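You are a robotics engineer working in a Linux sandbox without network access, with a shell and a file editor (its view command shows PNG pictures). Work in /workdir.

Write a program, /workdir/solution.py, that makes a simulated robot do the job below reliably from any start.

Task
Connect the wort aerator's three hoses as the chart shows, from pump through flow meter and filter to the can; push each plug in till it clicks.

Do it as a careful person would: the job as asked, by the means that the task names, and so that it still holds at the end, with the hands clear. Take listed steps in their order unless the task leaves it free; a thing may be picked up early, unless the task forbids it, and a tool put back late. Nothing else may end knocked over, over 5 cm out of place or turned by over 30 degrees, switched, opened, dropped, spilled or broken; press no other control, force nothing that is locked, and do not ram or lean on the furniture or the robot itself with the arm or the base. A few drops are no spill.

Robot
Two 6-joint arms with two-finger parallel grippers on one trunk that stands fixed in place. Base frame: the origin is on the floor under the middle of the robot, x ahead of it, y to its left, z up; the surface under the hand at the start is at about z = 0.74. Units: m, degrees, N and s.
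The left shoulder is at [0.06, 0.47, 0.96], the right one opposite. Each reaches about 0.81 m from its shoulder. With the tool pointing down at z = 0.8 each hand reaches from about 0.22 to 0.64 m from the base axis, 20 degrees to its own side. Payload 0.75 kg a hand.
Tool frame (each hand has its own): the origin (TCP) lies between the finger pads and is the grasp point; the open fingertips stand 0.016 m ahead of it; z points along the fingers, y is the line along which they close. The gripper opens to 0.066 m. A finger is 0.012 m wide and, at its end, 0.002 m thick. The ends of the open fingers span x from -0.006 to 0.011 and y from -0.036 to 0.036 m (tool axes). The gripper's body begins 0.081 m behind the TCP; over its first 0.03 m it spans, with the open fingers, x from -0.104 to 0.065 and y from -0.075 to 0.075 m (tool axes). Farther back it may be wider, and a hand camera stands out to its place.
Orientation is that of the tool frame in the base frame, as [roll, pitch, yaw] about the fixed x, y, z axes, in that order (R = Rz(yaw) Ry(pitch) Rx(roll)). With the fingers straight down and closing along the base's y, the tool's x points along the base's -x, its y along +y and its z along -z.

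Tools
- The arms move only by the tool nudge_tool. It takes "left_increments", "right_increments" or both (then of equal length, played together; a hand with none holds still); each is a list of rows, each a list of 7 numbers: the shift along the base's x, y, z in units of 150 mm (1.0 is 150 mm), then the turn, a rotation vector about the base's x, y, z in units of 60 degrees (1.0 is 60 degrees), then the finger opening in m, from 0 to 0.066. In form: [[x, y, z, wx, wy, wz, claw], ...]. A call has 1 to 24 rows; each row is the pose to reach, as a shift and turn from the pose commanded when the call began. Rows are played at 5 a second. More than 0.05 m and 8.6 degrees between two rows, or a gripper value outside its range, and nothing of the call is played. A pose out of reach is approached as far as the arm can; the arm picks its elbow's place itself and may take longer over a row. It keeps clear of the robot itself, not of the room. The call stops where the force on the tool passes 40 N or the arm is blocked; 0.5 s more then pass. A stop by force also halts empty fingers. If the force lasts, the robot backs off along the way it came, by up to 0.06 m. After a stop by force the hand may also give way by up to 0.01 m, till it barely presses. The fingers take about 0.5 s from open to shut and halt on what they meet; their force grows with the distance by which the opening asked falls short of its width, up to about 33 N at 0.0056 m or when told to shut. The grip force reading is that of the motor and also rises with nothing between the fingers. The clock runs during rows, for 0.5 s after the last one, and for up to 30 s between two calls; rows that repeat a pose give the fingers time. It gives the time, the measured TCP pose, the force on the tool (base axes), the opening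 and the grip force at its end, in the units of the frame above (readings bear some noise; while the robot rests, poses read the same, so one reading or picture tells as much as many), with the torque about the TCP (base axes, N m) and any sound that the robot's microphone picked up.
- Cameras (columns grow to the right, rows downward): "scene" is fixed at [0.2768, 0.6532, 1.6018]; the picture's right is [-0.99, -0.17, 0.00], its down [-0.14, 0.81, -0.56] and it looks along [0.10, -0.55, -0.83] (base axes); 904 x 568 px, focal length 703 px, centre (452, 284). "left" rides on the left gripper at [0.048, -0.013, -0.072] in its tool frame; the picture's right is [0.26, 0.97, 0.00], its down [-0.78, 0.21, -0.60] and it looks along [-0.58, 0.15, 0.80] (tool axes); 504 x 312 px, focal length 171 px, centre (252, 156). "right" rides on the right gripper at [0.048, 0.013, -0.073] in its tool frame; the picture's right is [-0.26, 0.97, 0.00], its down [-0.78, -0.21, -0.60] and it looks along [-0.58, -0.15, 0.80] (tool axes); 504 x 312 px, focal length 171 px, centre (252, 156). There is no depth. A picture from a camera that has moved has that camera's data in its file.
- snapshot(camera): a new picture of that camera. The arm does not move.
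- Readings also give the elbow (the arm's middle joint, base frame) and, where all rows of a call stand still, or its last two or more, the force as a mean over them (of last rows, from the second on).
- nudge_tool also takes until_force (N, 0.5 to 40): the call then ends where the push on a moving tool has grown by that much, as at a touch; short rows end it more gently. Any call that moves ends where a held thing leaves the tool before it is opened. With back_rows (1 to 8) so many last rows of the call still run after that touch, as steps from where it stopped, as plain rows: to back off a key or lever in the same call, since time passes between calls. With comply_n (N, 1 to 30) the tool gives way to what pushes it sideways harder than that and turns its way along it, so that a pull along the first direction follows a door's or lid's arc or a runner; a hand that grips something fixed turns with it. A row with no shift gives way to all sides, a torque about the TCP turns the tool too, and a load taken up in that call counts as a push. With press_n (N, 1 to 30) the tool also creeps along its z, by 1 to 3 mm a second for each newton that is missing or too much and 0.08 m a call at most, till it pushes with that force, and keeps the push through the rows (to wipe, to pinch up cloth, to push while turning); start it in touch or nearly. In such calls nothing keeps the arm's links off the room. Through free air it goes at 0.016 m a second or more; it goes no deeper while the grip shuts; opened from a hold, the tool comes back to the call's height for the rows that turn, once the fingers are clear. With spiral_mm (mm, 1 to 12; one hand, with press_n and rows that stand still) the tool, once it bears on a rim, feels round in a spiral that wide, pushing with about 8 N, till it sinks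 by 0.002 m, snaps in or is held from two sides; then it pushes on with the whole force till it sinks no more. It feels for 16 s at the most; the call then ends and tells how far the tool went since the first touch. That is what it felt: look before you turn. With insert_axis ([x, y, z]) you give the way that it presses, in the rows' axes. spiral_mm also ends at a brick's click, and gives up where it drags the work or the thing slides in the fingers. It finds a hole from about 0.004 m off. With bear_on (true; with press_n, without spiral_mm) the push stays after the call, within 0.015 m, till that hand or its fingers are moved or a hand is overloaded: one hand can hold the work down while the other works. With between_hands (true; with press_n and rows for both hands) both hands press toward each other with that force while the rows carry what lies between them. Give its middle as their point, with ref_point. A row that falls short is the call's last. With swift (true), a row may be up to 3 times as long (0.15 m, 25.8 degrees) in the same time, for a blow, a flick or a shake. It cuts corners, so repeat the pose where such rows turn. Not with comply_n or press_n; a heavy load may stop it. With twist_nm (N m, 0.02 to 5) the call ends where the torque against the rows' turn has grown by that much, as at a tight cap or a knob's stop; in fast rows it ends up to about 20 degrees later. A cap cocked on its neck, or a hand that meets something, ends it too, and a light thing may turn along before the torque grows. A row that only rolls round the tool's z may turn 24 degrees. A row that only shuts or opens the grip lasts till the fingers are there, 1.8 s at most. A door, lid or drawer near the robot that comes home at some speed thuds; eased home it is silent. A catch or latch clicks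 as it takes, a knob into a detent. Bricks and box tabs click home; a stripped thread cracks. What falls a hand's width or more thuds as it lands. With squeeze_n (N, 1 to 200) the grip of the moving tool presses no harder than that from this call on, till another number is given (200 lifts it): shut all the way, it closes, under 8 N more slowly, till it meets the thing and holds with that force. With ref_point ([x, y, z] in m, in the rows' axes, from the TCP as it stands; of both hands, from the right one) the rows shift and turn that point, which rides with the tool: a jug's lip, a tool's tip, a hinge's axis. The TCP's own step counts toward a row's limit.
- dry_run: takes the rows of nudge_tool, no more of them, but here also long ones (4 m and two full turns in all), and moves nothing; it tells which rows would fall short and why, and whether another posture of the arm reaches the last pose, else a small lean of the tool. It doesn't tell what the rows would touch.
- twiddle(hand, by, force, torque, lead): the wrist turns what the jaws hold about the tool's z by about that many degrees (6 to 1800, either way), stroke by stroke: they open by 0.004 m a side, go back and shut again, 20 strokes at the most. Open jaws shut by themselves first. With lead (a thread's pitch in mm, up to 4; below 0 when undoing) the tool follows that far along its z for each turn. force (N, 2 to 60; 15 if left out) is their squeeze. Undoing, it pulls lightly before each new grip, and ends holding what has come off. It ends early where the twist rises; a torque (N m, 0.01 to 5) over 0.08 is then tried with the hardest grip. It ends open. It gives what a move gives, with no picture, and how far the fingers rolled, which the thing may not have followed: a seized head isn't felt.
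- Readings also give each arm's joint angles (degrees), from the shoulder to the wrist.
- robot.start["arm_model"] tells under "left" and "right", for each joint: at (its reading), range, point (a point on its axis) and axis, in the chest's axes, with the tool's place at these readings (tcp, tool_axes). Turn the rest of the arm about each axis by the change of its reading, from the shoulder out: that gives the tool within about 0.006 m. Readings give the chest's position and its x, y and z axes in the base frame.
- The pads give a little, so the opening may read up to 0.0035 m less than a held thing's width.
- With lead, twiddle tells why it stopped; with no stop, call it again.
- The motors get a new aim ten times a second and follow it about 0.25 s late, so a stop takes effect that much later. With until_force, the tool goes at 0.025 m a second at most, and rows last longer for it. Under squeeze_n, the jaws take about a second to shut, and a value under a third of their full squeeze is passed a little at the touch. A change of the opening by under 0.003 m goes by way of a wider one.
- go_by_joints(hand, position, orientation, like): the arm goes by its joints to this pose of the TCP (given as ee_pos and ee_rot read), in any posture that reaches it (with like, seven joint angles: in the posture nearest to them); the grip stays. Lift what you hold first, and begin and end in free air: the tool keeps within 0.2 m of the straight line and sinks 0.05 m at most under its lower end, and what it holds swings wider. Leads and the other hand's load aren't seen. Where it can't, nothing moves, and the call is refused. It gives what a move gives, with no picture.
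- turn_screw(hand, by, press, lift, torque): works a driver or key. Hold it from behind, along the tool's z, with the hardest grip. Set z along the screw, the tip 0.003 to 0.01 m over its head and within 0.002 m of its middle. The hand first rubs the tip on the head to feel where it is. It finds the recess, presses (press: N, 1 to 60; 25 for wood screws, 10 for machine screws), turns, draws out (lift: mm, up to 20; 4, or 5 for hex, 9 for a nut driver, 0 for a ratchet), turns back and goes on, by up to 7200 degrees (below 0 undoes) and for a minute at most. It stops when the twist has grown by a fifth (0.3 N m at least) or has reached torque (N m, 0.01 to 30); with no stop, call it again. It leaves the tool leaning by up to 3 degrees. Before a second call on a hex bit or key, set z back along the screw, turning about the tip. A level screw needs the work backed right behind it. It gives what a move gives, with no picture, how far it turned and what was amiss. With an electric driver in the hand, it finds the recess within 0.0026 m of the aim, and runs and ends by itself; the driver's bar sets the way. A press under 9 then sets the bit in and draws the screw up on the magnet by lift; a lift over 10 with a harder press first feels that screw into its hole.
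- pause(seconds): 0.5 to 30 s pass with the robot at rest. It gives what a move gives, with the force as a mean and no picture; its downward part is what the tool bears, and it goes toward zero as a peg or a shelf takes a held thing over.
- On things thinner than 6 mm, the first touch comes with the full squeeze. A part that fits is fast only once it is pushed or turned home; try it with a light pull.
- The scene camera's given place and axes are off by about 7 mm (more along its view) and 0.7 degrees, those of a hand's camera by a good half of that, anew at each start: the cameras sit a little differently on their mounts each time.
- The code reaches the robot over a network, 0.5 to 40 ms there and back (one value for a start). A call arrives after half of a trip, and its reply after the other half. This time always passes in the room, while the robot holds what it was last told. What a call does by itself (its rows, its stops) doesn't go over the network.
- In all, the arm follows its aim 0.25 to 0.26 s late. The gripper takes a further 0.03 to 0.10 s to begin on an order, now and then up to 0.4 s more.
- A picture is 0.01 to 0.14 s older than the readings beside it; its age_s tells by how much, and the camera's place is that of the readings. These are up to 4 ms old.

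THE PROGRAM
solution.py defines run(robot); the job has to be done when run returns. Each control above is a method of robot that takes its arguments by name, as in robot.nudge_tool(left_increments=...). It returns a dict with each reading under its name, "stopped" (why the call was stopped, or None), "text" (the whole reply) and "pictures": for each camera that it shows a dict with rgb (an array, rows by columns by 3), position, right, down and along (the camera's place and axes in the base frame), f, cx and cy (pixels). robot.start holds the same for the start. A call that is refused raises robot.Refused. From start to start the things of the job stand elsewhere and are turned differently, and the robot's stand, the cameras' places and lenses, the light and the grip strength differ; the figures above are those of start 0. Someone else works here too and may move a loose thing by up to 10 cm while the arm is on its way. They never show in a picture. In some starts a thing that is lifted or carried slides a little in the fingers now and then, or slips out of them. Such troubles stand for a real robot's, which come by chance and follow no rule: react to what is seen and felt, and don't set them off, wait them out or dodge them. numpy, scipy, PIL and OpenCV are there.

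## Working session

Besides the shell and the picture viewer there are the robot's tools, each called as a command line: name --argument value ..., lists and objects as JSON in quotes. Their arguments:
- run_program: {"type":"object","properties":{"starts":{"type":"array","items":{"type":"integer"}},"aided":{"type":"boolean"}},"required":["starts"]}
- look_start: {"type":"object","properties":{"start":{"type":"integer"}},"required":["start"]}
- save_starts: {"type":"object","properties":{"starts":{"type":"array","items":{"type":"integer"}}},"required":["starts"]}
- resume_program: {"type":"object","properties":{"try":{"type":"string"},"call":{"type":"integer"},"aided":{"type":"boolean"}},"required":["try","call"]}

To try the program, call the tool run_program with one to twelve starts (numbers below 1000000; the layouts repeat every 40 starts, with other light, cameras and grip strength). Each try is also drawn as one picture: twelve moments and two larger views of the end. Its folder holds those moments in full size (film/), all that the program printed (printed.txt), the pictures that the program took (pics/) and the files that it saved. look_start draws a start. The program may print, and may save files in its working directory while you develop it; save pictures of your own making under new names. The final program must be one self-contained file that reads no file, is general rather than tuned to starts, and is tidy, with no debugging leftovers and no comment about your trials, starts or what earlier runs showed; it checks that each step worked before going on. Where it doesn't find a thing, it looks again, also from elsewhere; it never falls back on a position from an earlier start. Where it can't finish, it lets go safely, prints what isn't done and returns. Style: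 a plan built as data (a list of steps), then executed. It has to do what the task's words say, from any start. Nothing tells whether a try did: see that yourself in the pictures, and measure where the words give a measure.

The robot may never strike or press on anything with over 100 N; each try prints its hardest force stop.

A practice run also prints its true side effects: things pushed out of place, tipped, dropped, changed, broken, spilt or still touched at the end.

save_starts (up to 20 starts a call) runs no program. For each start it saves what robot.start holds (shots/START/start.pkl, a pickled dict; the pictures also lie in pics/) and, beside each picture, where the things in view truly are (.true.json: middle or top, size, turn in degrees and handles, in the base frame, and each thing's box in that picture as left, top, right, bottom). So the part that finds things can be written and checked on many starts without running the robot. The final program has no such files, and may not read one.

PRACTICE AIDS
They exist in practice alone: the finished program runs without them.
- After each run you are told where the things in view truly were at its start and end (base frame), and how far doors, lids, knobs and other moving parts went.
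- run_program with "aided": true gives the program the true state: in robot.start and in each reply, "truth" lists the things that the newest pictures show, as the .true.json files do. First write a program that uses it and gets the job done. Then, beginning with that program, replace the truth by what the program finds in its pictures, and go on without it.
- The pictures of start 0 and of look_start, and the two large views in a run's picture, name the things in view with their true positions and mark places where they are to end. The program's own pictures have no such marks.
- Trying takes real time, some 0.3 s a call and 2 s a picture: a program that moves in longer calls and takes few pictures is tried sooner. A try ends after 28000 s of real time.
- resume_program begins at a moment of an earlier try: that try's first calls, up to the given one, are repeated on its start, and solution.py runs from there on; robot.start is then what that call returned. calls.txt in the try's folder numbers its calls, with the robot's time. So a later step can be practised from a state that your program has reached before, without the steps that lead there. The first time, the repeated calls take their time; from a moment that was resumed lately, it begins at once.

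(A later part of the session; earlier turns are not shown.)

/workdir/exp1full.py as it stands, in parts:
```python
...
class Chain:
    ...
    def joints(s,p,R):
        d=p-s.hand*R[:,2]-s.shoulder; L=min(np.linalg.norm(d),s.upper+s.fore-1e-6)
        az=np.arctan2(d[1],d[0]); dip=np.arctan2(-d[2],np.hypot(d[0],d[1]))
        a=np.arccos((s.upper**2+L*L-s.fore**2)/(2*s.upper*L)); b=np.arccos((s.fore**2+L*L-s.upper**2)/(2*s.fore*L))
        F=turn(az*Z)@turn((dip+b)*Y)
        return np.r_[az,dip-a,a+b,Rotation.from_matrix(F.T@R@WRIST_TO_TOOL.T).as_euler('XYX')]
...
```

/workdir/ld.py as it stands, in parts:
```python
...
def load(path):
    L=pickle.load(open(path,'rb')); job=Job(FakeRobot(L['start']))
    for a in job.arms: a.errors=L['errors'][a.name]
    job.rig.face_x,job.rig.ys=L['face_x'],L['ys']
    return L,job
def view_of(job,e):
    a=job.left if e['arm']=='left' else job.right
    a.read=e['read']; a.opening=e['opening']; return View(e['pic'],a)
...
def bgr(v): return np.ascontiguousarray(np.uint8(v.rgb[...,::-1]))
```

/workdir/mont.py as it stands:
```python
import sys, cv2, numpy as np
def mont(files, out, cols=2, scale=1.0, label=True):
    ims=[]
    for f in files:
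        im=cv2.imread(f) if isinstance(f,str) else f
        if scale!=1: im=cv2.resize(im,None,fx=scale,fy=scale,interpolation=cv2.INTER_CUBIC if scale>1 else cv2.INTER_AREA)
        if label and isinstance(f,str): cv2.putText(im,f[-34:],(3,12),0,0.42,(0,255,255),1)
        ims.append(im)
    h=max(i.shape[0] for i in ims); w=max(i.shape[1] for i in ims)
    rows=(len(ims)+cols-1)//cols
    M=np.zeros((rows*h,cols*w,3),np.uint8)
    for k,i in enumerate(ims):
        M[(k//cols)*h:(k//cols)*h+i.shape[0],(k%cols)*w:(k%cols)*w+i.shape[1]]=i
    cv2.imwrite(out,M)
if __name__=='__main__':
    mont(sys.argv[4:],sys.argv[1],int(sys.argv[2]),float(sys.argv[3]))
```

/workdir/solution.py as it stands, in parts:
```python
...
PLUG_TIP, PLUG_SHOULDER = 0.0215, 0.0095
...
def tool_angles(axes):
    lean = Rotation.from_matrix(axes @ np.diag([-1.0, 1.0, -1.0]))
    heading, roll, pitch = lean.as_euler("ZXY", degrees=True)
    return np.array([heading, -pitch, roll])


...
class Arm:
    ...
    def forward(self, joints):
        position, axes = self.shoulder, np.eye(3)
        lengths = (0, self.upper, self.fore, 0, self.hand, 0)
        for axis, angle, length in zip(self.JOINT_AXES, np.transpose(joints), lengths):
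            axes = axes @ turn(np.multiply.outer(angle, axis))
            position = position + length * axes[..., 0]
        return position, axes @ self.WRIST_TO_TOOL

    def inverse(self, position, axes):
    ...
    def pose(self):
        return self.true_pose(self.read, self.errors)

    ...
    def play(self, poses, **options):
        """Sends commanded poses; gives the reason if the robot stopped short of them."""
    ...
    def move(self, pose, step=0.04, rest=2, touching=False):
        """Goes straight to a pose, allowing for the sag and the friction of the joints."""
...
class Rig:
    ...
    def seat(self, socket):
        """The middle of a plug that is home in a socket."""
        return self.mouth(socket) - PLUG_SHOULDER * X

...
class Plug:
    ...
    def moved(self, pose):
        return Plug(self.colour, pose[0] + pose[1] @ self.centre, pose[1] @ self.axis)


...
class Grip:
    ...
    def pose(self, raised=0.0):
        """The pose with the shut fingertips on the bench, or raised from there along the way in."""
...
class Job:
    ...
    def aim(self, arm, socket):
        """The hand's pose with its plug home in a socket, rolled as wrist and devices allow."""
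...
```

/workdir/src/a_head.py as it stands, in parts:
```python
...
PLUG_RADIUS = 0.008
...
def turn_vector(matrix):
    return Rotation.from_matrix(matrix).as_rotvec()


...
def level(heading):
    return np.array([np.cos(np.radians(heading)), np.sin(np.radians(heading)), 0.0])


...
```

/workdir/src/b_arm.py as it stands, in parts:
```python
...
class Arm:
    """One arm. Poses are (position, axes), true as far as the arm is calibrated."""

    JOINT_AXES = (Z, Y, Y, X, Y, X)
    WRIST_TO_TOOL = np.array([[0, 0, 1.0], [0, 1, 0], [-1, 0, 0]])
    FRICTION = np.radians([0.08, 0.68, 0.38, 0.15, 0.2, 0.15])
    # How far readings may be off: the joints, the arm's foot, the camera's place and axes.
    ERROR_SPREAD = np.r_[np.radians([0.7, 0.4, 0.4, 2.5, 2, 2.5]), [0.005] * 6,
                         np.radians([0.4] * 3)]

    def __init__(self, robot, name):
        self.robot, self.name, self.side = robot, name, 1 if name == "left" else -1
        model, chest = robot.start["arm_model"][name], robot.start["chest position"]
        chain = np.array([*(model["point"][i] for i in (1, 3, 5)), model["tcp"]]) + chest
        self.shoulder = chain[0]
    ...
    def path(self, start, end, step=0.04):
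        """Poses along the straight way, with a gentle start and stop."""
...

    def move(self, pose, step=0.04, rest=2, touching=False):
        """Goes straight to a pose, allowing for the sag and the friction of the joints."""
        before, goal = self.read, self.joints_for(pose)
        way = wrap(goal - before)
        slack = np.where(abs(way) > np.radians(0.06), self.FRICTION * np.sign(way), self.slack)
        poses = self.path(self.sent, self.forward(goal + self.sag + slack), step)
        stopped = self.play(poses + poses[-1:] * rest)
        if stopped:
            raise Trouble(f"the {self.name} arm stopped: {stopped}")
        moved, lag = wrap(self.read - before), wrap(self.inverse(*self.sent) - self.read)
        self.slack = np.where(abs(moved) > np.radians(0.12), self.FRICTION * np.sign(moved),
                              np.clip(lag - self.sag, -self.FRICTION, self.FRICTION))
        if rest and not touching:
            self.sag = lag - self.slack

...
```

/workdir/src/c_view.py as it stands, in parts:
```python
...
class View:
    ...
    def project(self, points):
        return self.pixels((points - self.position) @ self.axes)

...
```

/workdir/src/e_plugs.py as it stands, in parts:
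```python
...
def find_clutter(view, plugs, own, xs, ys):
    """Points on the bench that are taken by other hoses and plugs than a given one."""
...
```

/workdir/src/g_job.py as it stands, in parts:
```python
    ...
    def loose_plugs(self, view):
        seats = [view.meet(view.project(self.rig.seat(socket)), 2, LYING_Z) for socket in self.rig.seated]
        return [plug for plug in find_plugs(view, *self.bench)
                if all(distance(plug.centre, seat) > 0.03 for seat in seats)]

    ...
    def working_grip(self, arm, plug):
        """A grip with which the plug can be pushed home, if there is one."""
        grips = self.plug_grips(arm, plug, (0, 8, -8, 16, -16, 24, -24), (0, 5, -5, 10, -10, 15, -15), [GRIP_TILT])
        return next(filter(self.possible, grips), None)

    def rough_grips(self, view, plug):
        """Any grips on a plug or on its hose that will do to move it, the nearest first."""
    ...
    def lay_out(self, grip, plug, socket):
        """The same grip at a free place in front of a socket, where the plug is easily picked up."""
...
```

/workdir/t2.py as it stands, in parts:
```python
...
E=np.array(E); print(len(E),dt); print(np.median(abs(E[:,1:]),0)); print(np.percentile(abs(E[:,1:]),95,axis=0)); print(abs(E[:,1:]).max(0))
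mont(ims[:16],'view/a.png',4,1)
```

View /workdir/runs/015_start0/film.png

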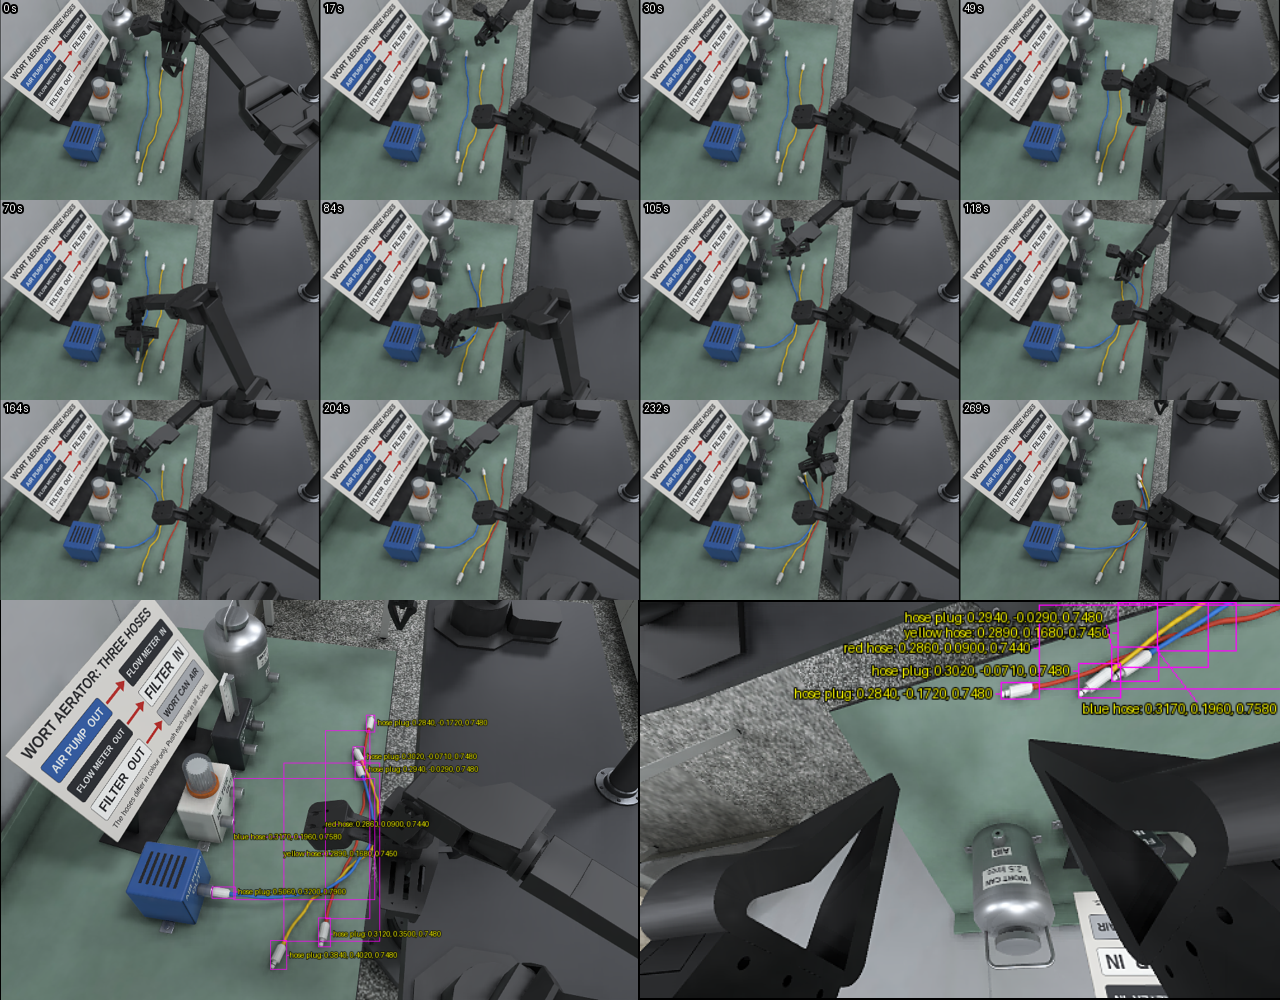

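```bash
cd /workdir; cat > dev_exp.py <<'E'

import pickle
np.set_printoptions(precision=1, suppress=True, linewidth=200)
class Proxy:
    def __init__(s,robot,start): s._r=robot; s.start=start; s.last=None
    def nudge_tool(s,**k): s.last=s._r.nudge_tool(**k); return s.last
    def __getattr__(s,n): return getattr(s._r,n)
def restore(robot,path):
    L=pickle.load(open(path,'rb')); st=dict(L['start']); st.update({k:v for k,v in robot.start.items() if k.startswith(('left_','right_'))})
    R=Proxy(robot,st); job=Job(R)
    for a in job.arms: a.errors=L['errors'][a.name]
    job.rig.face_x,job.rig.ys=L['face_x'],L['ys']
    return L,job,R
def short(t): return ' | '.join(p for p in t.replace('\n',' | ').split(' | ') if not any(k in p for k in('ee_rot','ee_pos','elbow','allow','torque','grip_')))
E
cat > e1.py <<'E'
def run(robot):
    L,job,R=restore(robot,'/workdir/runs/015_start0/log.pkl'); arm=job.right
    e=[e for e in L['log'] if e['tag']=='before' and e['socket']=='meter IN'][0]
    arm.held=Plug(*e['held']); arm.opening=0; arm.read=e['read']; arm.sent=arm.forward(arm.read)
    def st(): return 1000*(arm.held.moved(arm.pose).centre-job.rig.seat('meter IN'))
    arm.play([arm.sent]*2); print(st(),tool_angles(arm.pose[1]),short(R.last['text']))
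    arm.play([arm.sent]*10,press_n=15,insert_axis=[1,0,0],spiral_mm=5); print(st(),tool_angles(arm.pose[1]),short(R.last['text']))
E
cat src/[a-g]_*.py dev_exp.py e1.py > solution.py
```

```text
(no output)
```

resume_program --try "015_start0" --call 80

```text
start 0: the program ran to its end; ended at 147 s after 2 calls; force stops 0; side effects: aer hose blue b is still touched; picture: runs/016_start0/film.png
truly, at the start (base frame, m): yellow hose middle [0.369, 0.141, 0.744]; hose plug middle [0.38, 0.403, 0.748], turned 179.0 degrees; hose plug middle [0.381, -0.12, 0.748], turned 1.0 degrees; red hose middle [0.287, 0.09, 0.744]; hose plug middle [0.312, 0.35, 0.748], turned 176.0 degrees; hose plug middle [0.284, -0.172, 0.748], turned -2.0 degrees; blue hose middle [0.428, 0.067, 0.744]; hose plug middle [0.405, 0.328, 0.748], turned -173.0 degrees; hose plug middle [0.473, -0.19, 0.748], turned 8.0 degrees
truly, at the end (base frame, m): yellow hose middle [0.359, 0.144, 0.744]; hose plug middle [0.38, 0.403, 0.748], turned -1.0 degrees; hose plug middle [0.381, -0.115, 0.748], turned -175.0 degrees; red hose middle [0.287, 0.09, 0.744]; hose plug middle [0.312, 0.35, 0.748], turned 176.0 degrees; hose plug middle [0.284, -0.172, 0.748], turned -2.0 degrees; blue hose middle [0.401, 0.158, 0.766]; hose plug middle [0.506, 0.32, 0.79], turned 89.0 degrees; hose plug middle [0.519, 0.007, 0.805], turned -97.0 degrees; hose chart middle [0.705, 0.074, 0.898], turned -98.0 degrees
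[-17.3   0.7   1.4] [-0.1 32.   0. ] time: 127.2 | left_contact_force: [1.5, -0.2, 1.1] | left_mean force: [1.14, -0.34, -0.02] | left_joint angles: [30.6, -32.6, 0.0, 123.6, 0.6, 89.8, 32.2] | right_contact_force: [2.6, 4.0, -5.0] | right_mean force: [2.83, 4.29, -5.85] | right_joint angles: [56.2, 54.5, 0.0, 57.8, -33.9, 54.1, 71.5] | chest position: [-0.0, -0.0, 0.9601] | chest axes: [[1.0, 0.0, 0.0], [0.0, 1.0, 0.0], [0.0, 0.0, 1.0]]
[16.4 17.2 13.8] [ 4.8 31.   1. ] time: 146.7 | left_contact_force: [0.0, 0.5, 0.6] | left_mean force: [1.08, -0.46, -0.07] | left_joint angles: [30.6, -32.7, 0.0, 123.6, 0.6, 89.8, 32.2] | right_contact_force: [-8.1, 8.5, -2.3] | right_mean force: [-7.25, 4.76, -1.42] | right_joint angles: [53.3, 60.2, 0.0, 43.5, -27.3, 57.6, 58.1] | the right tool went since the first touch: [0.0004, 0.0034, -0.0033] | chest position: [-0.0003, -0.0, 0.9601] | chest axes: [[1.0, 0.0, 0.0003], [0.0, 1.0, 0.0], [-0.0003, 0.0, 1.0]]
```

```bash
cd /workdir; cat > e1.py <<'E'
def run(robot):
    L,job,R=restore(robot,'/workdir/runs/015_start0/log.pkl'); arm=job.right
    e=[e for e in L['log'] if e['tag']=='before' and e['socket']=='meter IN'][0]
    arm.held=Plug(*e['held']); arm.opening=0; arm.read=e['read']; arm.sent=arm.forward(arm.read)
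    def st(): return 1000*(arm.held.moved(arm.pose).centre-job.rig.seat('meter IN'))
    # a force stop re-syncs the commanded pose
    arm.play([(arm.sent[0]-0.01*X,arm.sent[1])]*3,until_force=0.5); print(R.last['stopped'])
    D=[]
    def rec(tag):
        D.append((arm.read,arm.inverse(*arm.sent),R.last['right_contact_force'],R.last['right_wrist_torque'],R.last.get('right_mean force')))
        print(tag,st(),'F',R.last.get('right_mean force'),'lag',np.round(np.degrees(D[-1][1]-D[-1][0]),2).tolist(),arm.sounds[-1:]); arm.sounds.clear()
    p,A=job.aim(arm,'meter IN')
    for b in (50,40,30,22,17,14,11,8,5,2,-1,-4,-7,-10,-13):
        arm.move((p-b/1000*X,A),step=0.01,touching=b<16); rec(b)
    pickle.dump(D,open('D.pkl','wb'))
E
cat src/[a-g]_*.py dev_exp.py e1.py > solution.py
```

```text
(no output)
```

resume_program --try "015_start0" --call 80

```text
start 0: the program ran to its end; ended at 145 s after 16 calls; force stops 0; side effects: aer hose blue b is still touched; picture: runs/017_start0/film.png
truly, at the start (base frame, m): yellow hose middle [0.369, 0.141, 0.744]; hose plug middle [0.38, 0.403, 0.748], turned 179.0 degrees; hose plug middle [0.381, -0.12, 0.748], turned 1.0 degrees; red hose middle [0.287, 0.09, 0.744]; hose plug middle [0.312, 0.35, 0.748], turned 176.0 degrees; hose plug middle [0.284, -0.172, 0.748], turned -2.0 degrees; blue hose middle [0.428, 0.067, 0.744]; hose plug middle [0.405, 0.328, 0.748], turned -173.0 degrees; hose plug middle [0.473, -0.19, 0.748], turned 8.0 degrees
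truly, at the end (base frame, m): yellow hose middle [0.354, 0.145, 0.744]; hose plug middle [0.38, 0.403, 0.748], turned -2.0 degrees; hose plug middle [0.381, -0.112, 0.748], turned -172.0 degrees; red hose middle [0.287, 0.09, 0.744]; hose plug middle [0.312, 0.35, 0.748], turned 176.0 degrees; hose plug middle [0.284, -0.172, 0.748], turned -2.0 degrees; blue hose middle [0.394, 0.157, 0.761]; hose plug middle [0.506, 0.32, 0.79], turned 89.0 degrees; hose plug middle [0.503, -0.009, 0.788], turned -121.0 degrees; hose chart middle [0.705, 0.074, 0.898], turned -98.0 degrees
stopped in row 1 (right hand): the force on the tool changed by as much as was asked; the commanded pose now lies on the row's line, as far along as the tool got
50 [-49.8  -2.3  -6.5] F [7.16, 12.02, -5.12] lag [0.16, -1.41, 0.55, 0.0, -0.37, 0.17] []
40 [-40.2  -0.    1.1] F [-3.89, -6.25, -0.05] lag [-0.02, 0.17, -0.45, 0.38, 0.17, -0.48] []
30 [-29.4   2.1   5.2] F [-6.41, -9.91, 1.91] lag [-0.01, 0.54, -0.16, 0.06, 0.07, -0.09] []
22 [-21.9  -0.1   0.3] F [-5.21, -7.83, 2.09] lag [0.05, 0.68, -0.33, -0.07, 0.26, 0.27] []
17 [-17.4  -0.1  -0.3] F [-6.32, -10.22, 1.92] lag [-0.07, 0.56, -0.23, 0.2, 0.01, -0.11] []
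14 [-13.8  -1.5  -1.1] F [-2.66, -3.19, 1.18] lag [0.09, 0.61, -0.43, -0.02, 0.06, 0.25] []
11 [-11.2   0.3  -0.5] F [-7.07, -10.09, 1.73] lag [-0.04, 0.62, -0.43, 0.11, 0.33, 0.06] []
8 [-8.4  0.2 -0.9] F [-6.74, -10.15, 1.71] lag [-0.03, 0.61, -0.45, 0.01, 0.34, 0.12] []
5 [-7.4  0.3 -0.7] F [-8.52, -11.13, 2.12] lag [-0.2, 0.9, -0.99, 0.15, 0.46, -0.22] []
2 [-5.7  0.7 -0.9] F [-11.34, -13.54, 3.62] lag [-0.34, 0.86, -0.9, 0.1, 0.16, -0.53] []
-1 [-2.7  0.8 -1.1] F [-12.52, -15.0, 5.05] lag [-0.37, 0.63, -0.43, -0.0, -0.27, -0.55] []
-4 [-2.1  0.8 -0.9] F [-14.86, -16.97, 6.16] lag [-0.56, 0.91, -0.93, 0.05, -0.33, -1.0] []
-7 [-0.9  1.3 -1.3] F [-17.93, -19.8, 8.26] lag [-0.71, 0.86, -0.83, -0.09, -0.66, -1.28] []
-10 [-0.6  1.4 -2.5] F [-19.48, -20.07, 9.41] lag [-0.84, 1.02, -1.23, -0.41, -1.08, -1.48] []
-13 [ 0.4  1.7 -4.1] F [-24.3, -24.94, 10.62] lag [-1.02, 0.88, -1.2, -0.72, -1.37, -1.4] []
```

```bash
cd /workdir; cat > t4.py <<'E'
from ld import *
L,job=load('runs/015_start0/log.pkl'); arm=job.right
D=pickle.load(open('runs/017_start0/D.pkl','rb'))
def jac(q):
    p,R=arm.forward(q); J=np.zeros((6,6))
    for i in range(6):
        d=np.zeros(6); d[i]=1e-6; p2,R2=arm.forward(q+d); J[:3,i]=(p2-p)/1e-6; J[3:,i]=turn_vector(R2@R.T)/1e-6
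    return J
T=np.array([-jac(q).T@np.r_[mf,t] for q,s,f,t,mf in D]); G=np.array([s-q for q,s,*_ in D])
print(np.round(T,2)); print(np.round(np.degrees(G),2))
for i in range(6):
    k=np.polyfit(G[:,i],T[:,i],1); k2=np.polyfit(T[:,i],G[:,i],1); print(i,k,1/k2[0],np.corrcoef(G[:,i],T[:,i])[0,1])
print(arm.upper,arm.fore,arm.hand)
E
python t4.py
```

```text
[[-1.21 -0.9   2.46  0.08  2.3  -0.04]
 [ 0.59 -1.1  -2.12 -0.19 -1.27  0.06]
 [ 0.9  -0.43 -2.56 -0.2  -1.89  0.03]
 [ 0.84 -0.17 -1.97 -0.27 -1.63 -0.05]
 [ 1.25 -0.57 -2.62 -0.17 -2.03  0.02]
 [ 0.18 -0.01 -0.86 -0.12 -0.81 -0.01]
 [ 0.91 -0.79 -2.78 -0.23 -2.1   0.05]
 [ 1.07 -0.71 -2.65 -0.14 -2.02  0.06]
 [ 0.7  -0.71 -2.98 -0.27 -2.28  0.04]
 [ 0.55 -0.37 -3.45 -0.39 -2.92 -0.03]
 [ 0.74  0.21 -3.44 -0.28 -3.29 -0.05]
 [ 0.6   0.51 -3.77 -0.43 -3.74 -0.16]
 [ 0.49  1.1  -4.18 -0.48 -4.49 -0.17]
 [ 0.07  1.33 -4.36 -0.56 -4.95 -0.18]
 [-0.03  1.08 -5.6  -0.94 -6.01 -0.27]]
[[ 0.16 -1.41  0.55  0.   -0.37  0.17]
 [-0.02  0.17 -0.45  0.38  0.17 -0.48]
 [-0.01  0.54 -0.16  0.06  0.07 -0.09]
 [ 0.05  0.68 -0.33 -0.07  0.26  0.27]
 [-0.07  0.56 -0.23  0.2   0.01 -0.11]
 [ 0.09  0.61 -0.43 -0.02  0.06  0.25]
 [-0.04  0.62 -0.43  0.11  0.33  0.06]
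 [-0.03  0.61 -0.45  0.01  0.34  0.12]
 [-0.2   0.9  -0.99  0.15  0.46 -0.22]
 [-0.34  0.86 -0.9   0.1   0.16 -0.53]
 [-0.37  0.63 -0.43 -0.   -0.27 -0.55]
 [-0.56  0.91 -0.93  0.05 -0.33 -1.  ]
 [-0.71  0.86 -0.83 -0.09 -0.66 -1.28]
 [-0.84  1.02 -1.23 -0.41 -1.08 -1.48]
 [-1.02  0.88 -1.2  -0.72 -1.37 -1.4 ]]
0 [11.7189  0.5634] 736.1779195287797 0.12616880343095274
1 [38.6839 -0.4826] 152.6993299426258 0.5033227907645896
2 [197.5707  -0.7804] 259.58858963949945 0.8724057235351428
3 [39.8209 -0.2928] 68.3096312511015 0.7635097369985923
4 [122.2385  -2.158 ] 358.7239346041263 0.5837459365519908
5 [7.9589 0.0117] 11.791611604402254 0.821561699044433
0.30579300188199204 0.3000747240271996 0.1997180262269783
```

```bash
cd /workdir; cat >> t4.py <<'E'
K=np.array([43,265,227,10,37,10.4]); base=np.radians([-0.03,0.61,-0.43,0.05,0.25,0.1])
print()
for q,s,f,t,mf in D:
    J=jac(q); tau=K*(s-q-base); w=np.linalg.solve(J.T,tau)
    tau0=K*(s-q)
    print(np.round(w,2),'| read',mf,t,'| lsq',np.round(np.linalg.pinv(J[:3].T)@tau0,1),np.round(np.linalg.solve(J.T,tau0),1))
C=J[:3]@np.diag(1/K)@J[:3].T; print(1000*C)
E
python t4.py | tail -19
```

```text
[-32.   -53.48  16.29   9.41  -3.73   6.07] | read [7.16, 12.02, -5.12] [-0.14, 0.12, -0.14] | lsq [-10.3 -11.   13.5] [-20.4 -33.9  11.4   6.   -2.3   3.8]
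[-3.25 -5.67  3.72  0.97 -0.    0.75] | read [-3.89, -6.25, -0.05] [0.03, -0.11, 0.09] | lsq [ 3.8  4.2 -2.1] [ 9.  14.4 -0.8 -2.5  1.6 -1.5]
[-5.13 -8.27  0.16  1.47 -0.85  0.99] | read [-6.41, -9.91, 1.91] [0.17, -0.13, 0.15] | lsq [ 3.8  4.1 -5. ] [ 8.1 12.7 -4.1 -2.2  1.  -1.4]
[-1.29 -1.62 -0.65  0.27 -0.33  0.14] | read [-5.21, -7.83, 2.09] [0.09, 0.07, 0.0] | lsq [ 5.5  5.8 -6.2] [12.7 19.7 -5.  -3.5  1.6 -2.3]
[-4.18 -6.74  0.09  1.25 -0.68  0.86] | read [-6.32, -10.22, 1.92] [0.13, -0.08, 0.11] | lsq [ 4.6  4.6 -5.2] [10.3 15.2 -4.3 -2.6  1.3 -1.7]
[-0.4  -0.41 -0.2   0.17 -0.16  0.08] | read [-2.66, -3.19, 1.18] [-0.07, 0.04, -0.06] | lsq [ 6.1  6.4 -5.8] [14.4 21.6 -4.6 -3.7  1.9 -2.4]
[ 0.34  0.53  0.01 -0.13  0.09 -0.07] | read [-7.07, -10.09, 1.73] [0.07, -0.07, 0.11] | lsq [ 6.   6.1 -5.8] [15.5 22.9 -4.4 -4.   2.2 -2.6]
[ 0.5   0.84  0.09 -0.19  0.1  -0.12] | read [-6.74, -10.15, 1.71] [0.12, -0.13, 0.15] | lsq [ 6.1  6.1 -5.7] [16.  23.5 -4.3 -4.1  2.3 -2.7]
[14.94 21.19 -1.64 -3.7   2.44 -2.31] | read [-8.52, -11.13, 2.12] [0.13, -0.16, 0.13] | lsq [11.5 11.4 -8.9] [30.6 44.  -6.  -7.7  4.7 -4.9]
[12.99 17.51 -1.62 -2.95  2.09 -1.76] | read [-11.34, -13.54, 3.62] [0.1, -0.17, 0.03] | lsq [11.1 10.8 -8.6] [29.  40.8 -5.9 -7.   4.4 -4.4]
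[ 0.51 -0.92 -0.51  0.38 -0.01  0.38] | read [-12.52, -15.0, 5.05] [0.04, -0.21, -0.03] | lsq [ 7.2  6.7 -6.2] [17.1 23.  -4.8 -3.8  2.4 -2.3]
[14.81 18.68 -2.34 -2.94  2.26 -1.65] | read [-14.86, -16.97, 6.16] [0.12, -0.23, -0.11] | lsq [12.4 11.8 -9.3] [31.6 42.8 -6.6 -7.2  4.7 -4.4]
[12.24 14.17 -2.28 -2.03  1.77 -1.01] | read [-17.93, -19.8, 8.26] [0.05, -0.2, -0.17] | lsq [12.  11.2 -8.9] [29.5 38.9 -6.5 -6.4  4.3 -3.8]
[23.28 28.94 -3.73 -4.38  3.37 -2.43] | read [-19.48, -20.07, 9.41] [-0.21, -0.08, -0.34] | lsq [ 16.4  15.5 -11.2] [40.9 54.  -7.9 -8.8  6.  -5.2]
[20.93 24.97 -3.09 -3.58  2.89 -1.94] | read [-24.3, -24.94, 10.62] [-0.03, -0.02, -0.33] | lsq [ 16.   14.8 -10.2] [39.  50.6 -7.3 -8.1  5.6 -4.8]
[[ 6.9598 -4.9412  1.613 ]
 [-4.9412  5.9649  0.3112]
 [ 1.613   0.3112  2.7103]]
```

```bash
cd /workdir; python - <<'E'
s=open('/workdir/src/b_arm.py').read()
s=s.replace('''    # How far readings''','''    STIFFNESS = np.array([43, 265, 227, 10, 37, 10.4])
    # How far readings''')
s=s.replace('''    def move(self, pose, step=0.04, rest=2, touching=False):
        """Goes straight to a pose, allowing for the sag and the friction of the joints."""
''','''    def wind_up(self, joints, force):
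        """How far the soft joints give when the held plug pushes with a force."""
        position, axes = self.forward(joints + 1e-5 * np.r_[np.zeros((1, 6)), np.eye(6)])
        points = position + axes @ (self.held.centre + PLUG_SHOULDER * self.held.axis)
        return (points[1:] - points[0]) @ force / 1e-5 / self.STIFFNESS

    def move(self, pose, step=0.04, rest=2, touching=False, push=0):
        """Goes straight to a pose, allowing for the sag and the friction of the joints."""
''')
s=s.replace('''        poses = self.path(self.sent, self.forward(goal + self.sag + slack), step)
''','''        if push:
            goal = goal + self.wind_up(goal, push * X)
        poses = self.path(self.sent, self.forward(goal + self.sag + slack), step)
''')
open('/workdir/src/b_arm.py','w').write(s)
E
cat > e1.py <<'E'
def run(robot):
    L,job,R=restore(robot,'/workdir/runs/015_start0/log.pkl'); arm=job.right
    e=[e for e in L['log'] if e['tag']=='before' and e['socket']=='meter IN'][0]
    arm.held=Plug(*e['held']); arm.opening=0; arm.read=e['read']; arm.sent=arm.forward(arm.read)
    def st(): return 1000*(arm.held.moved(arm.pose).centre-job.rig.seat('meter IN'))
    arm.play([(arm.sent[0]-0.01*X,arm.sent[1])]*3,until_force=0.5)
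    def rec(tag):
        print(tag,st(),tool_angles(arm.pose[1]),'F',R.last.get('right_mean force'),'lag',np.round(np.degrees(arm.inverse(*arm.sent)-arm.read),2).tolist(),arm.sounds[-1:]); arm.sounds.clear()
    p,A=job.aim(arm,'meter IN')
    for b in (60,45,30,22,16,7):
        arm.move((p-b/1000*X,A),step=0.01,touching=b<16); rec(b)
    for f in (2,4,6,8,10,12,14,0):
        arm.move((p+0.002*X,A),step=0.01,touching=True,push=f); rec(f'f{f}')
E
cat src/[a-g]_*.py dev_exp.py e1.py > solution.py
```

```text
(no output)
```

resume_program --try "015_start0" --call 80

```text
start 0: the program crashed; ended at 145 s after 13 calls; force stops 0; side effects: aer hose blue b is still touched; picture: runs/018_start0/film.png
truly, at the start (base frame, m): yellow hose middle [0.369, 0.141, 0.744]; hose plug middle [0.38, 0.403, 0.748], turned 179.0 degrees; hose plug middle [0.381, -0.12, 0.748], turned 1.0 degrees; red hose middle [0.287, 0.09, 0.744]; hose plug middle [0.312, 0.35, 0.748], turned 176.0 degrees; hose plug middle [0.284, -0.172, 0.748], turned -2.0 degrees; blue hose middle [0.428, 0.067, 0.744]; hose plug middle [0.405, 0.328, 0.748], turned -173.0 degrees; hose plug middle [0.473, -0.19, 0.748], turned 8.0 degrees
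truly, at the end (base frame, m): yellow hose middle [0.353, 0.145, 0.744]; hose plug middle [0.38, 0.403, 0.748], turned -2.0 degrees; hose plug middle [0.381, -0.112, 0.748], turned -171.0 degrees; red hose middle [0.287, 0.09, 0.744]; hose plug middle [0.312, 0.35, 0.748], turned 176.0 degrees; hose plug middle [0.284, -0.172, 0.748], turned -2.0 degrees; blue hose middle [0.396, 0.154, 0.763]; hose plug middle [0.506, 0.32, 0.79], turned 89.0 degrees; hose plug middle [0.506, -0.01, 0.79], turned -77.0 degrees; hose chart middle [0.705, 0.074, 0.898], turned -98.0 degrees
60 [-60.2  -2.8  -5.9] [-0.  31.9 -0.6] F [6.71, 11.7, -5.13] lag [0.17, -1.18, 0.2, -0.0, -0.19, 0.13] []
45 [-43.5   2.1   4.7] [-0.  32.4  0.5] F [-5.59, -9.56, 1.58] lag [0.04, 0.44, -0.2, 0.22, 0.19, -0.1] []
30 [-30.7   0.7   0.2] [ 0.  32.2  0.3] F [-6.38, -9.93, 1.99] lag [-0.01, 0.57, -0.42, 0.19, 0.45, -0.28] []
22 [-21.9  -0.4  -0.1] [ 0.1 32.  -0.1] F [-6.25, -9.58, 2.04] lag [0.07, 0.6, -0.42, -0.04, 0.42, 0.09] []
16 [-16.1  -0.5   0.3] [ 0.1 32.2 -0.2] F [-6.44, -10.35, 1.87] lag [0.06, 0.7, -0.58, 0.08, 0.39, 0.14] []
7 [-8.4  1.4 -0.2] [ 0.  32.2 -0.1] F [-7.59, -10.65, 1.32] lag [-0.16, 0.58, -0.41, 0.18, 0.23, -0.01] []
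f2 [-2.1  0.5 -1.1] [ 0.  32.3 -0.7] F [-15.59, -14.55, 2.55] lag [-1.7, 0.6, -0.82, -0.96, -0.42, -0.3] []
f4 [ 0.3  0.5 -1.3] [ 0.6 32.9 -1.1] F [-16.25, -11.63, 1.63] lag [-2.89, 0.31, -0.73, -1.78, -0.77, -0.1] []
f6 [ 3.4  0.4 -0.3] [ 1.  33.6 -1.4] F [-16.07, -6.15, -6.37] lag [-4.02, -1.21, -0.68, -2.56, -0.67, 0.06] ['snap']
f8 [ 3.6  0.4 -0.2] [ 1.2 33.8 -1.7] F [-19.78, -5.71, -5.76] lag [-5.33, -1.34, 0.11, -3.81, -1.01, 0.13] []
f10 [ 3.8  0.6 -0.1] [ 1.7 34.7 -2.4] F [-22.46, -3.17, -5.57] lag [-6.81, -1.4, -0.31, -4.11, -0.99, -0.15] []
Traceback (most recent call last):
  File "solution.py", line 1035, in run
    arm.move((p+0.002*X,A),step=0.01,touching=True,push=f); rec(f'f{f}')
    ~~~~~~~~^^^^^^^^^^^^^^^^^^^^^^^^^^^^^^^^^^^^^^^^^^^^^^
  File "solution.py", line 227, in move
    raise Trouble(f"the {self.name} arm stopped: {stopped}")
<run_path>.Trouble: the right arm stopped: stopped in row 4 (right hand): the arm was blocked; the commanded pose is now the measured one
```

```bash
cd /workdir; cat > e1.py <<'E'
def run(robot):
    L,job,R=restore(robot,'/workdir/runs/015_start0/log.pkl'); arm=job.right
    e=[e for e in L['log'] if e['tag']=='before' and e['socket']=='meter IN'][0]
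    arm.held=Plug(*e['held']); arm.opening=0; arm.read=e['read']; arm.sent=arm.forward(arm.read)
    def st(): return 1000*(arm.held.moved(arm.pose).centre-job.rig.seat('meter IN'))
    arm.play([(arm.sent[0]-0.01*X,arm.sent[1])]*3,until_force=0.5)
    p0,A=job.aim(arm,'meter IN')
    for dy,dz in ((0,0),(2,0),(-2,0),(0,2),(0,-2),(3.5,0),(-3.5,0),(0,3.5),(0,-3.5),(5,0),(-5,0),(0,5),(0,-5)):
        p=p0+np.array([0,dy,dz])/1000; out=[]
        for b in (50,35,24,17): arm.move((p-b/1000*X,A),step=0.02,rest=1)
        out.append(st())
        arm.move((p-0.007*X,A),step=0.005,touching=True,push=0.3); out.append(st())
        arm.move((p-0.003*X,A),step=0.005,touching=True,push=1.5); out.append(st())
        print((dy,dz),*out,arm.sounds); arm.sounds.clear()
        arm.move((arm.pose[0]-0.02*X,A),step=0.01,touching=True,rest=1)
    r=robot.snapshot(camera='right'); 
E
cat src/[a-g]_*.py dev_exp.py e1.py > solution.py
```

```text
(no output)
```

resume_program --try "015_start0" --call 80

```text
start 0: the program ran to its end; ended at 255 s after 93 calls; force stops 0; side effects: aer hose blue b is still touched; picture: runs/019_start0/film.png
truly, at the start (base frame, m): yellow hose middle [0.369, 0.141, 0.744]; hose plug middle [0.38, 0.403, 0.748], turned 179.0 degrees; hose plug middle [0.381, -0.12, 0.748], turned 1.0 degrees; red hose middle [0.287, 0.09, 0.744]; hose plug middle [0.312, 0.35, 0.748], turned 176.0 degrees; hose plug middle [0.284, -0.172, 0.748], turned -2.0 degrees; blue hose middle [0.428, 0.067, 0.744]; hose plug middle [0.405, 0.328, 0.748], turned -173.0 degrees; hose plug middle [0.473, -0.19, 0.748], turned 8.0 degrees
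truly, at the end (base frame, m): yellow hose middle [0.345, 0.147, 0.744]; hose plug middle [0.38, 0.403, 0.748], turned 176.0 degrees; hose plug middle [0.379, -0.106, 0.748], turned -164.0 degrees; red hose middle [0.287, 0.09, 0.744]; hose plug middle [0.312, 0.35, 0.748], turned 176.0 degrees; hose plug middle [0.284, -0.172, 0.748], turned -2.0 degrees; blue hose middle [0.38, 0.16, 0.759]; hose plug middle [0.506, 0.32, 0.79], turned 89.0 degrees; hose plug middle [0.476, -0.006, 0.777], turned -90.0 degrees; hose chart middle [0.705, 0.074, 0.898], turned -98.0 degrees
(0, 0) [-17.7   0.1  -0.6] [-8.3  0.4 -0.4] [-5.5  0.5 -0.6] []
(2, 0) [-17.1   2.8  -0.5] [-6.7  0.5 -0.6] [-2.7  0.7 -0.6] []
(-2, 0) [-16.8  -1.4  -1. ] [-8.4  0.1 -0.4] [-4.4  0.2 -0.6] []
(0, 2) [-19.    1.4   1.3] [-9.7  2.   1.4] [-9.5  3.9  0. ] []
(0, -2) [-19.    0.1  -2.3] [-9.8  0.9 -5.1] [-9.4  3.6 -6.2] []
(3.5, 0) [-18.    4.7  -0.8] [-6.8  0.6 -0.7] [-2.1  0.8 -0.8] []
(-3.5, 0) [-17.6  -2.1   1.2] [-9.8 -1.9 -1.4] [-6.1  0.1 -0.6] []
(0, 3.5) [-17.1   1.    3.5] [-9.7  3.8  1.9] [-9.7  7.5  0. ] []
(0, -3.5) [-17.2   0.   -3.4] [-9.7  2.1 -6.1] [-9.6  4.2 -7.3] []
(5, 0) [-16.8   7.1   0.3] [-9.8  5.9  0.1] [-10.    8.8  -1.2] []
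(-5, 0) [-18.5  -3.7   0.2] [-10.   -4.   -0.7] [-9.5 -2.1 -1.3] []
(0, 5) [-18.8   1.4   4.2] [-9.9  3.4  4.6] [-9.7  6.   3. ] []
(0, -5) [-18.    0.5  -6.3] [-9.7  3.  -5.7] [-9.4  5.8 -6.7] []
```

```bash
cd /workdir; cat > t5.py <<'E'
from ld import *
import sys
L,job=load(sys.argv[1]+'/log.pkl'); ims=[]
a,b=int(sys.argv[2]),int(sys.argv[3]); tags=sys.argv[4:] 
for i,e in list(enumerate(L['log']))[a:b]:
    if tags and (e['tag'] or 'scan') not in tags: continue
    v=view_of(job,e); im=bgr(v); job.rig.seated=e['seated']
    if e['tag'] in('','hover'):
        for q in job.loose_plugs(v):
            cv2.line(im,tuple(np.int32(v.project(q.centre))),tuple(np.int32(v.project(q.centre+0.035*q.axis))),(255,0,255),1); cv2.putText(im,q.colour[0],tuple(np.int32(v.project(q.centre+0.04*q.axis))),0,0.5,(255,0,255))
    cv2.putText(im,f"{i} {e['arm']} {e['tag']} {e['socket']}",(5,300),0,0.5,(255,255,255)); ims.append(im)
mont(ims[:16],'view/a.png',min(4,len(ims)),1)
E
python t5.py runs/015_start0 12 99 scan hover after
```

```text
(no output)
```

View /workdir/view/a.png

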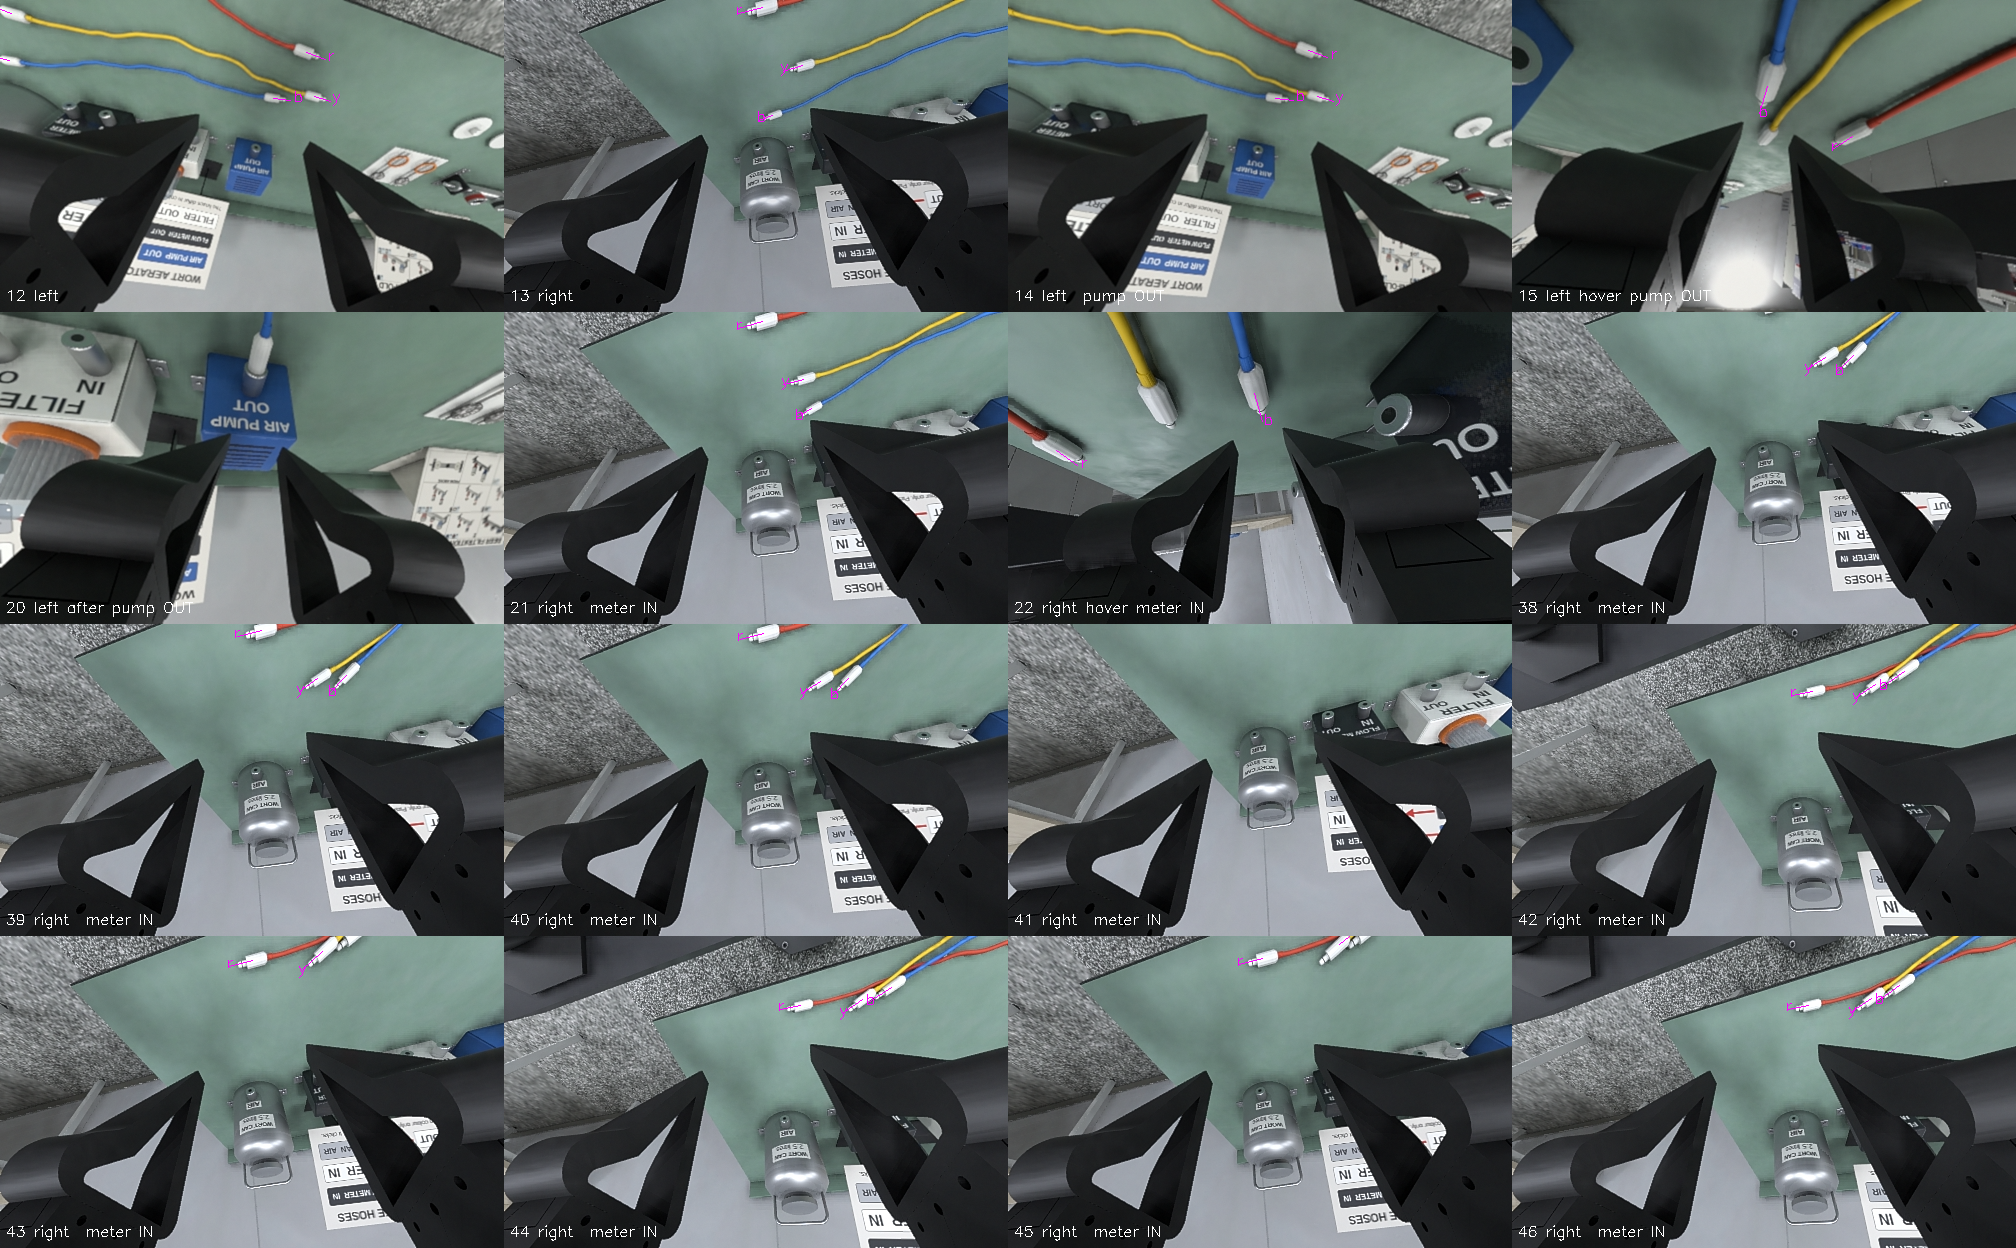

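```bash
cd /workdir; cat > t6.py <<'E'
from ld import *
import time
L,job=load('runs/015_start0/log.pkl')
for i in (38,42):
    e=L['log'][i]; v=view_of(job,e); job.rig.seated=e['seated']; plugs=job.loose_plugs(v); plug=[p for p in plugs if p.colour=='blue'][0]
    job.clutter=find_clutter(v,plugs,plug,*job.bench); print(plug,len(job.clutter),job.working_grip(job.right,plug))
    t=time.time()
    for g in islice(filter(job.possible,job.rough_grips(v,plug)),14):
        lined_up = replace(plug, axis=level(g.heading)) if g.radius == PLUG_RADIUS else plug
        l=job.lay_out(g,lined_up,'meter IN')
        print(g.arm.name,g.point,g.radius,round(g.heading),g.tilt,g.roll,g.opening,l and (l.point,round(l.heading)),round(time.time()-t,1))
E
python t6.py
```

```text
Plug(colour='blue', centre=array([ 0.3819, -0.0422,  0.748 ]), axis=array([ 0.6534, -0.757 ,  0.    ])) 171 None
Plug(colour='blue', centre=array([ 0.2946, -0.0244,  0.748 ]), axis=array([ 0.4297, -0.903 ,  0.    ])) 566 None
```

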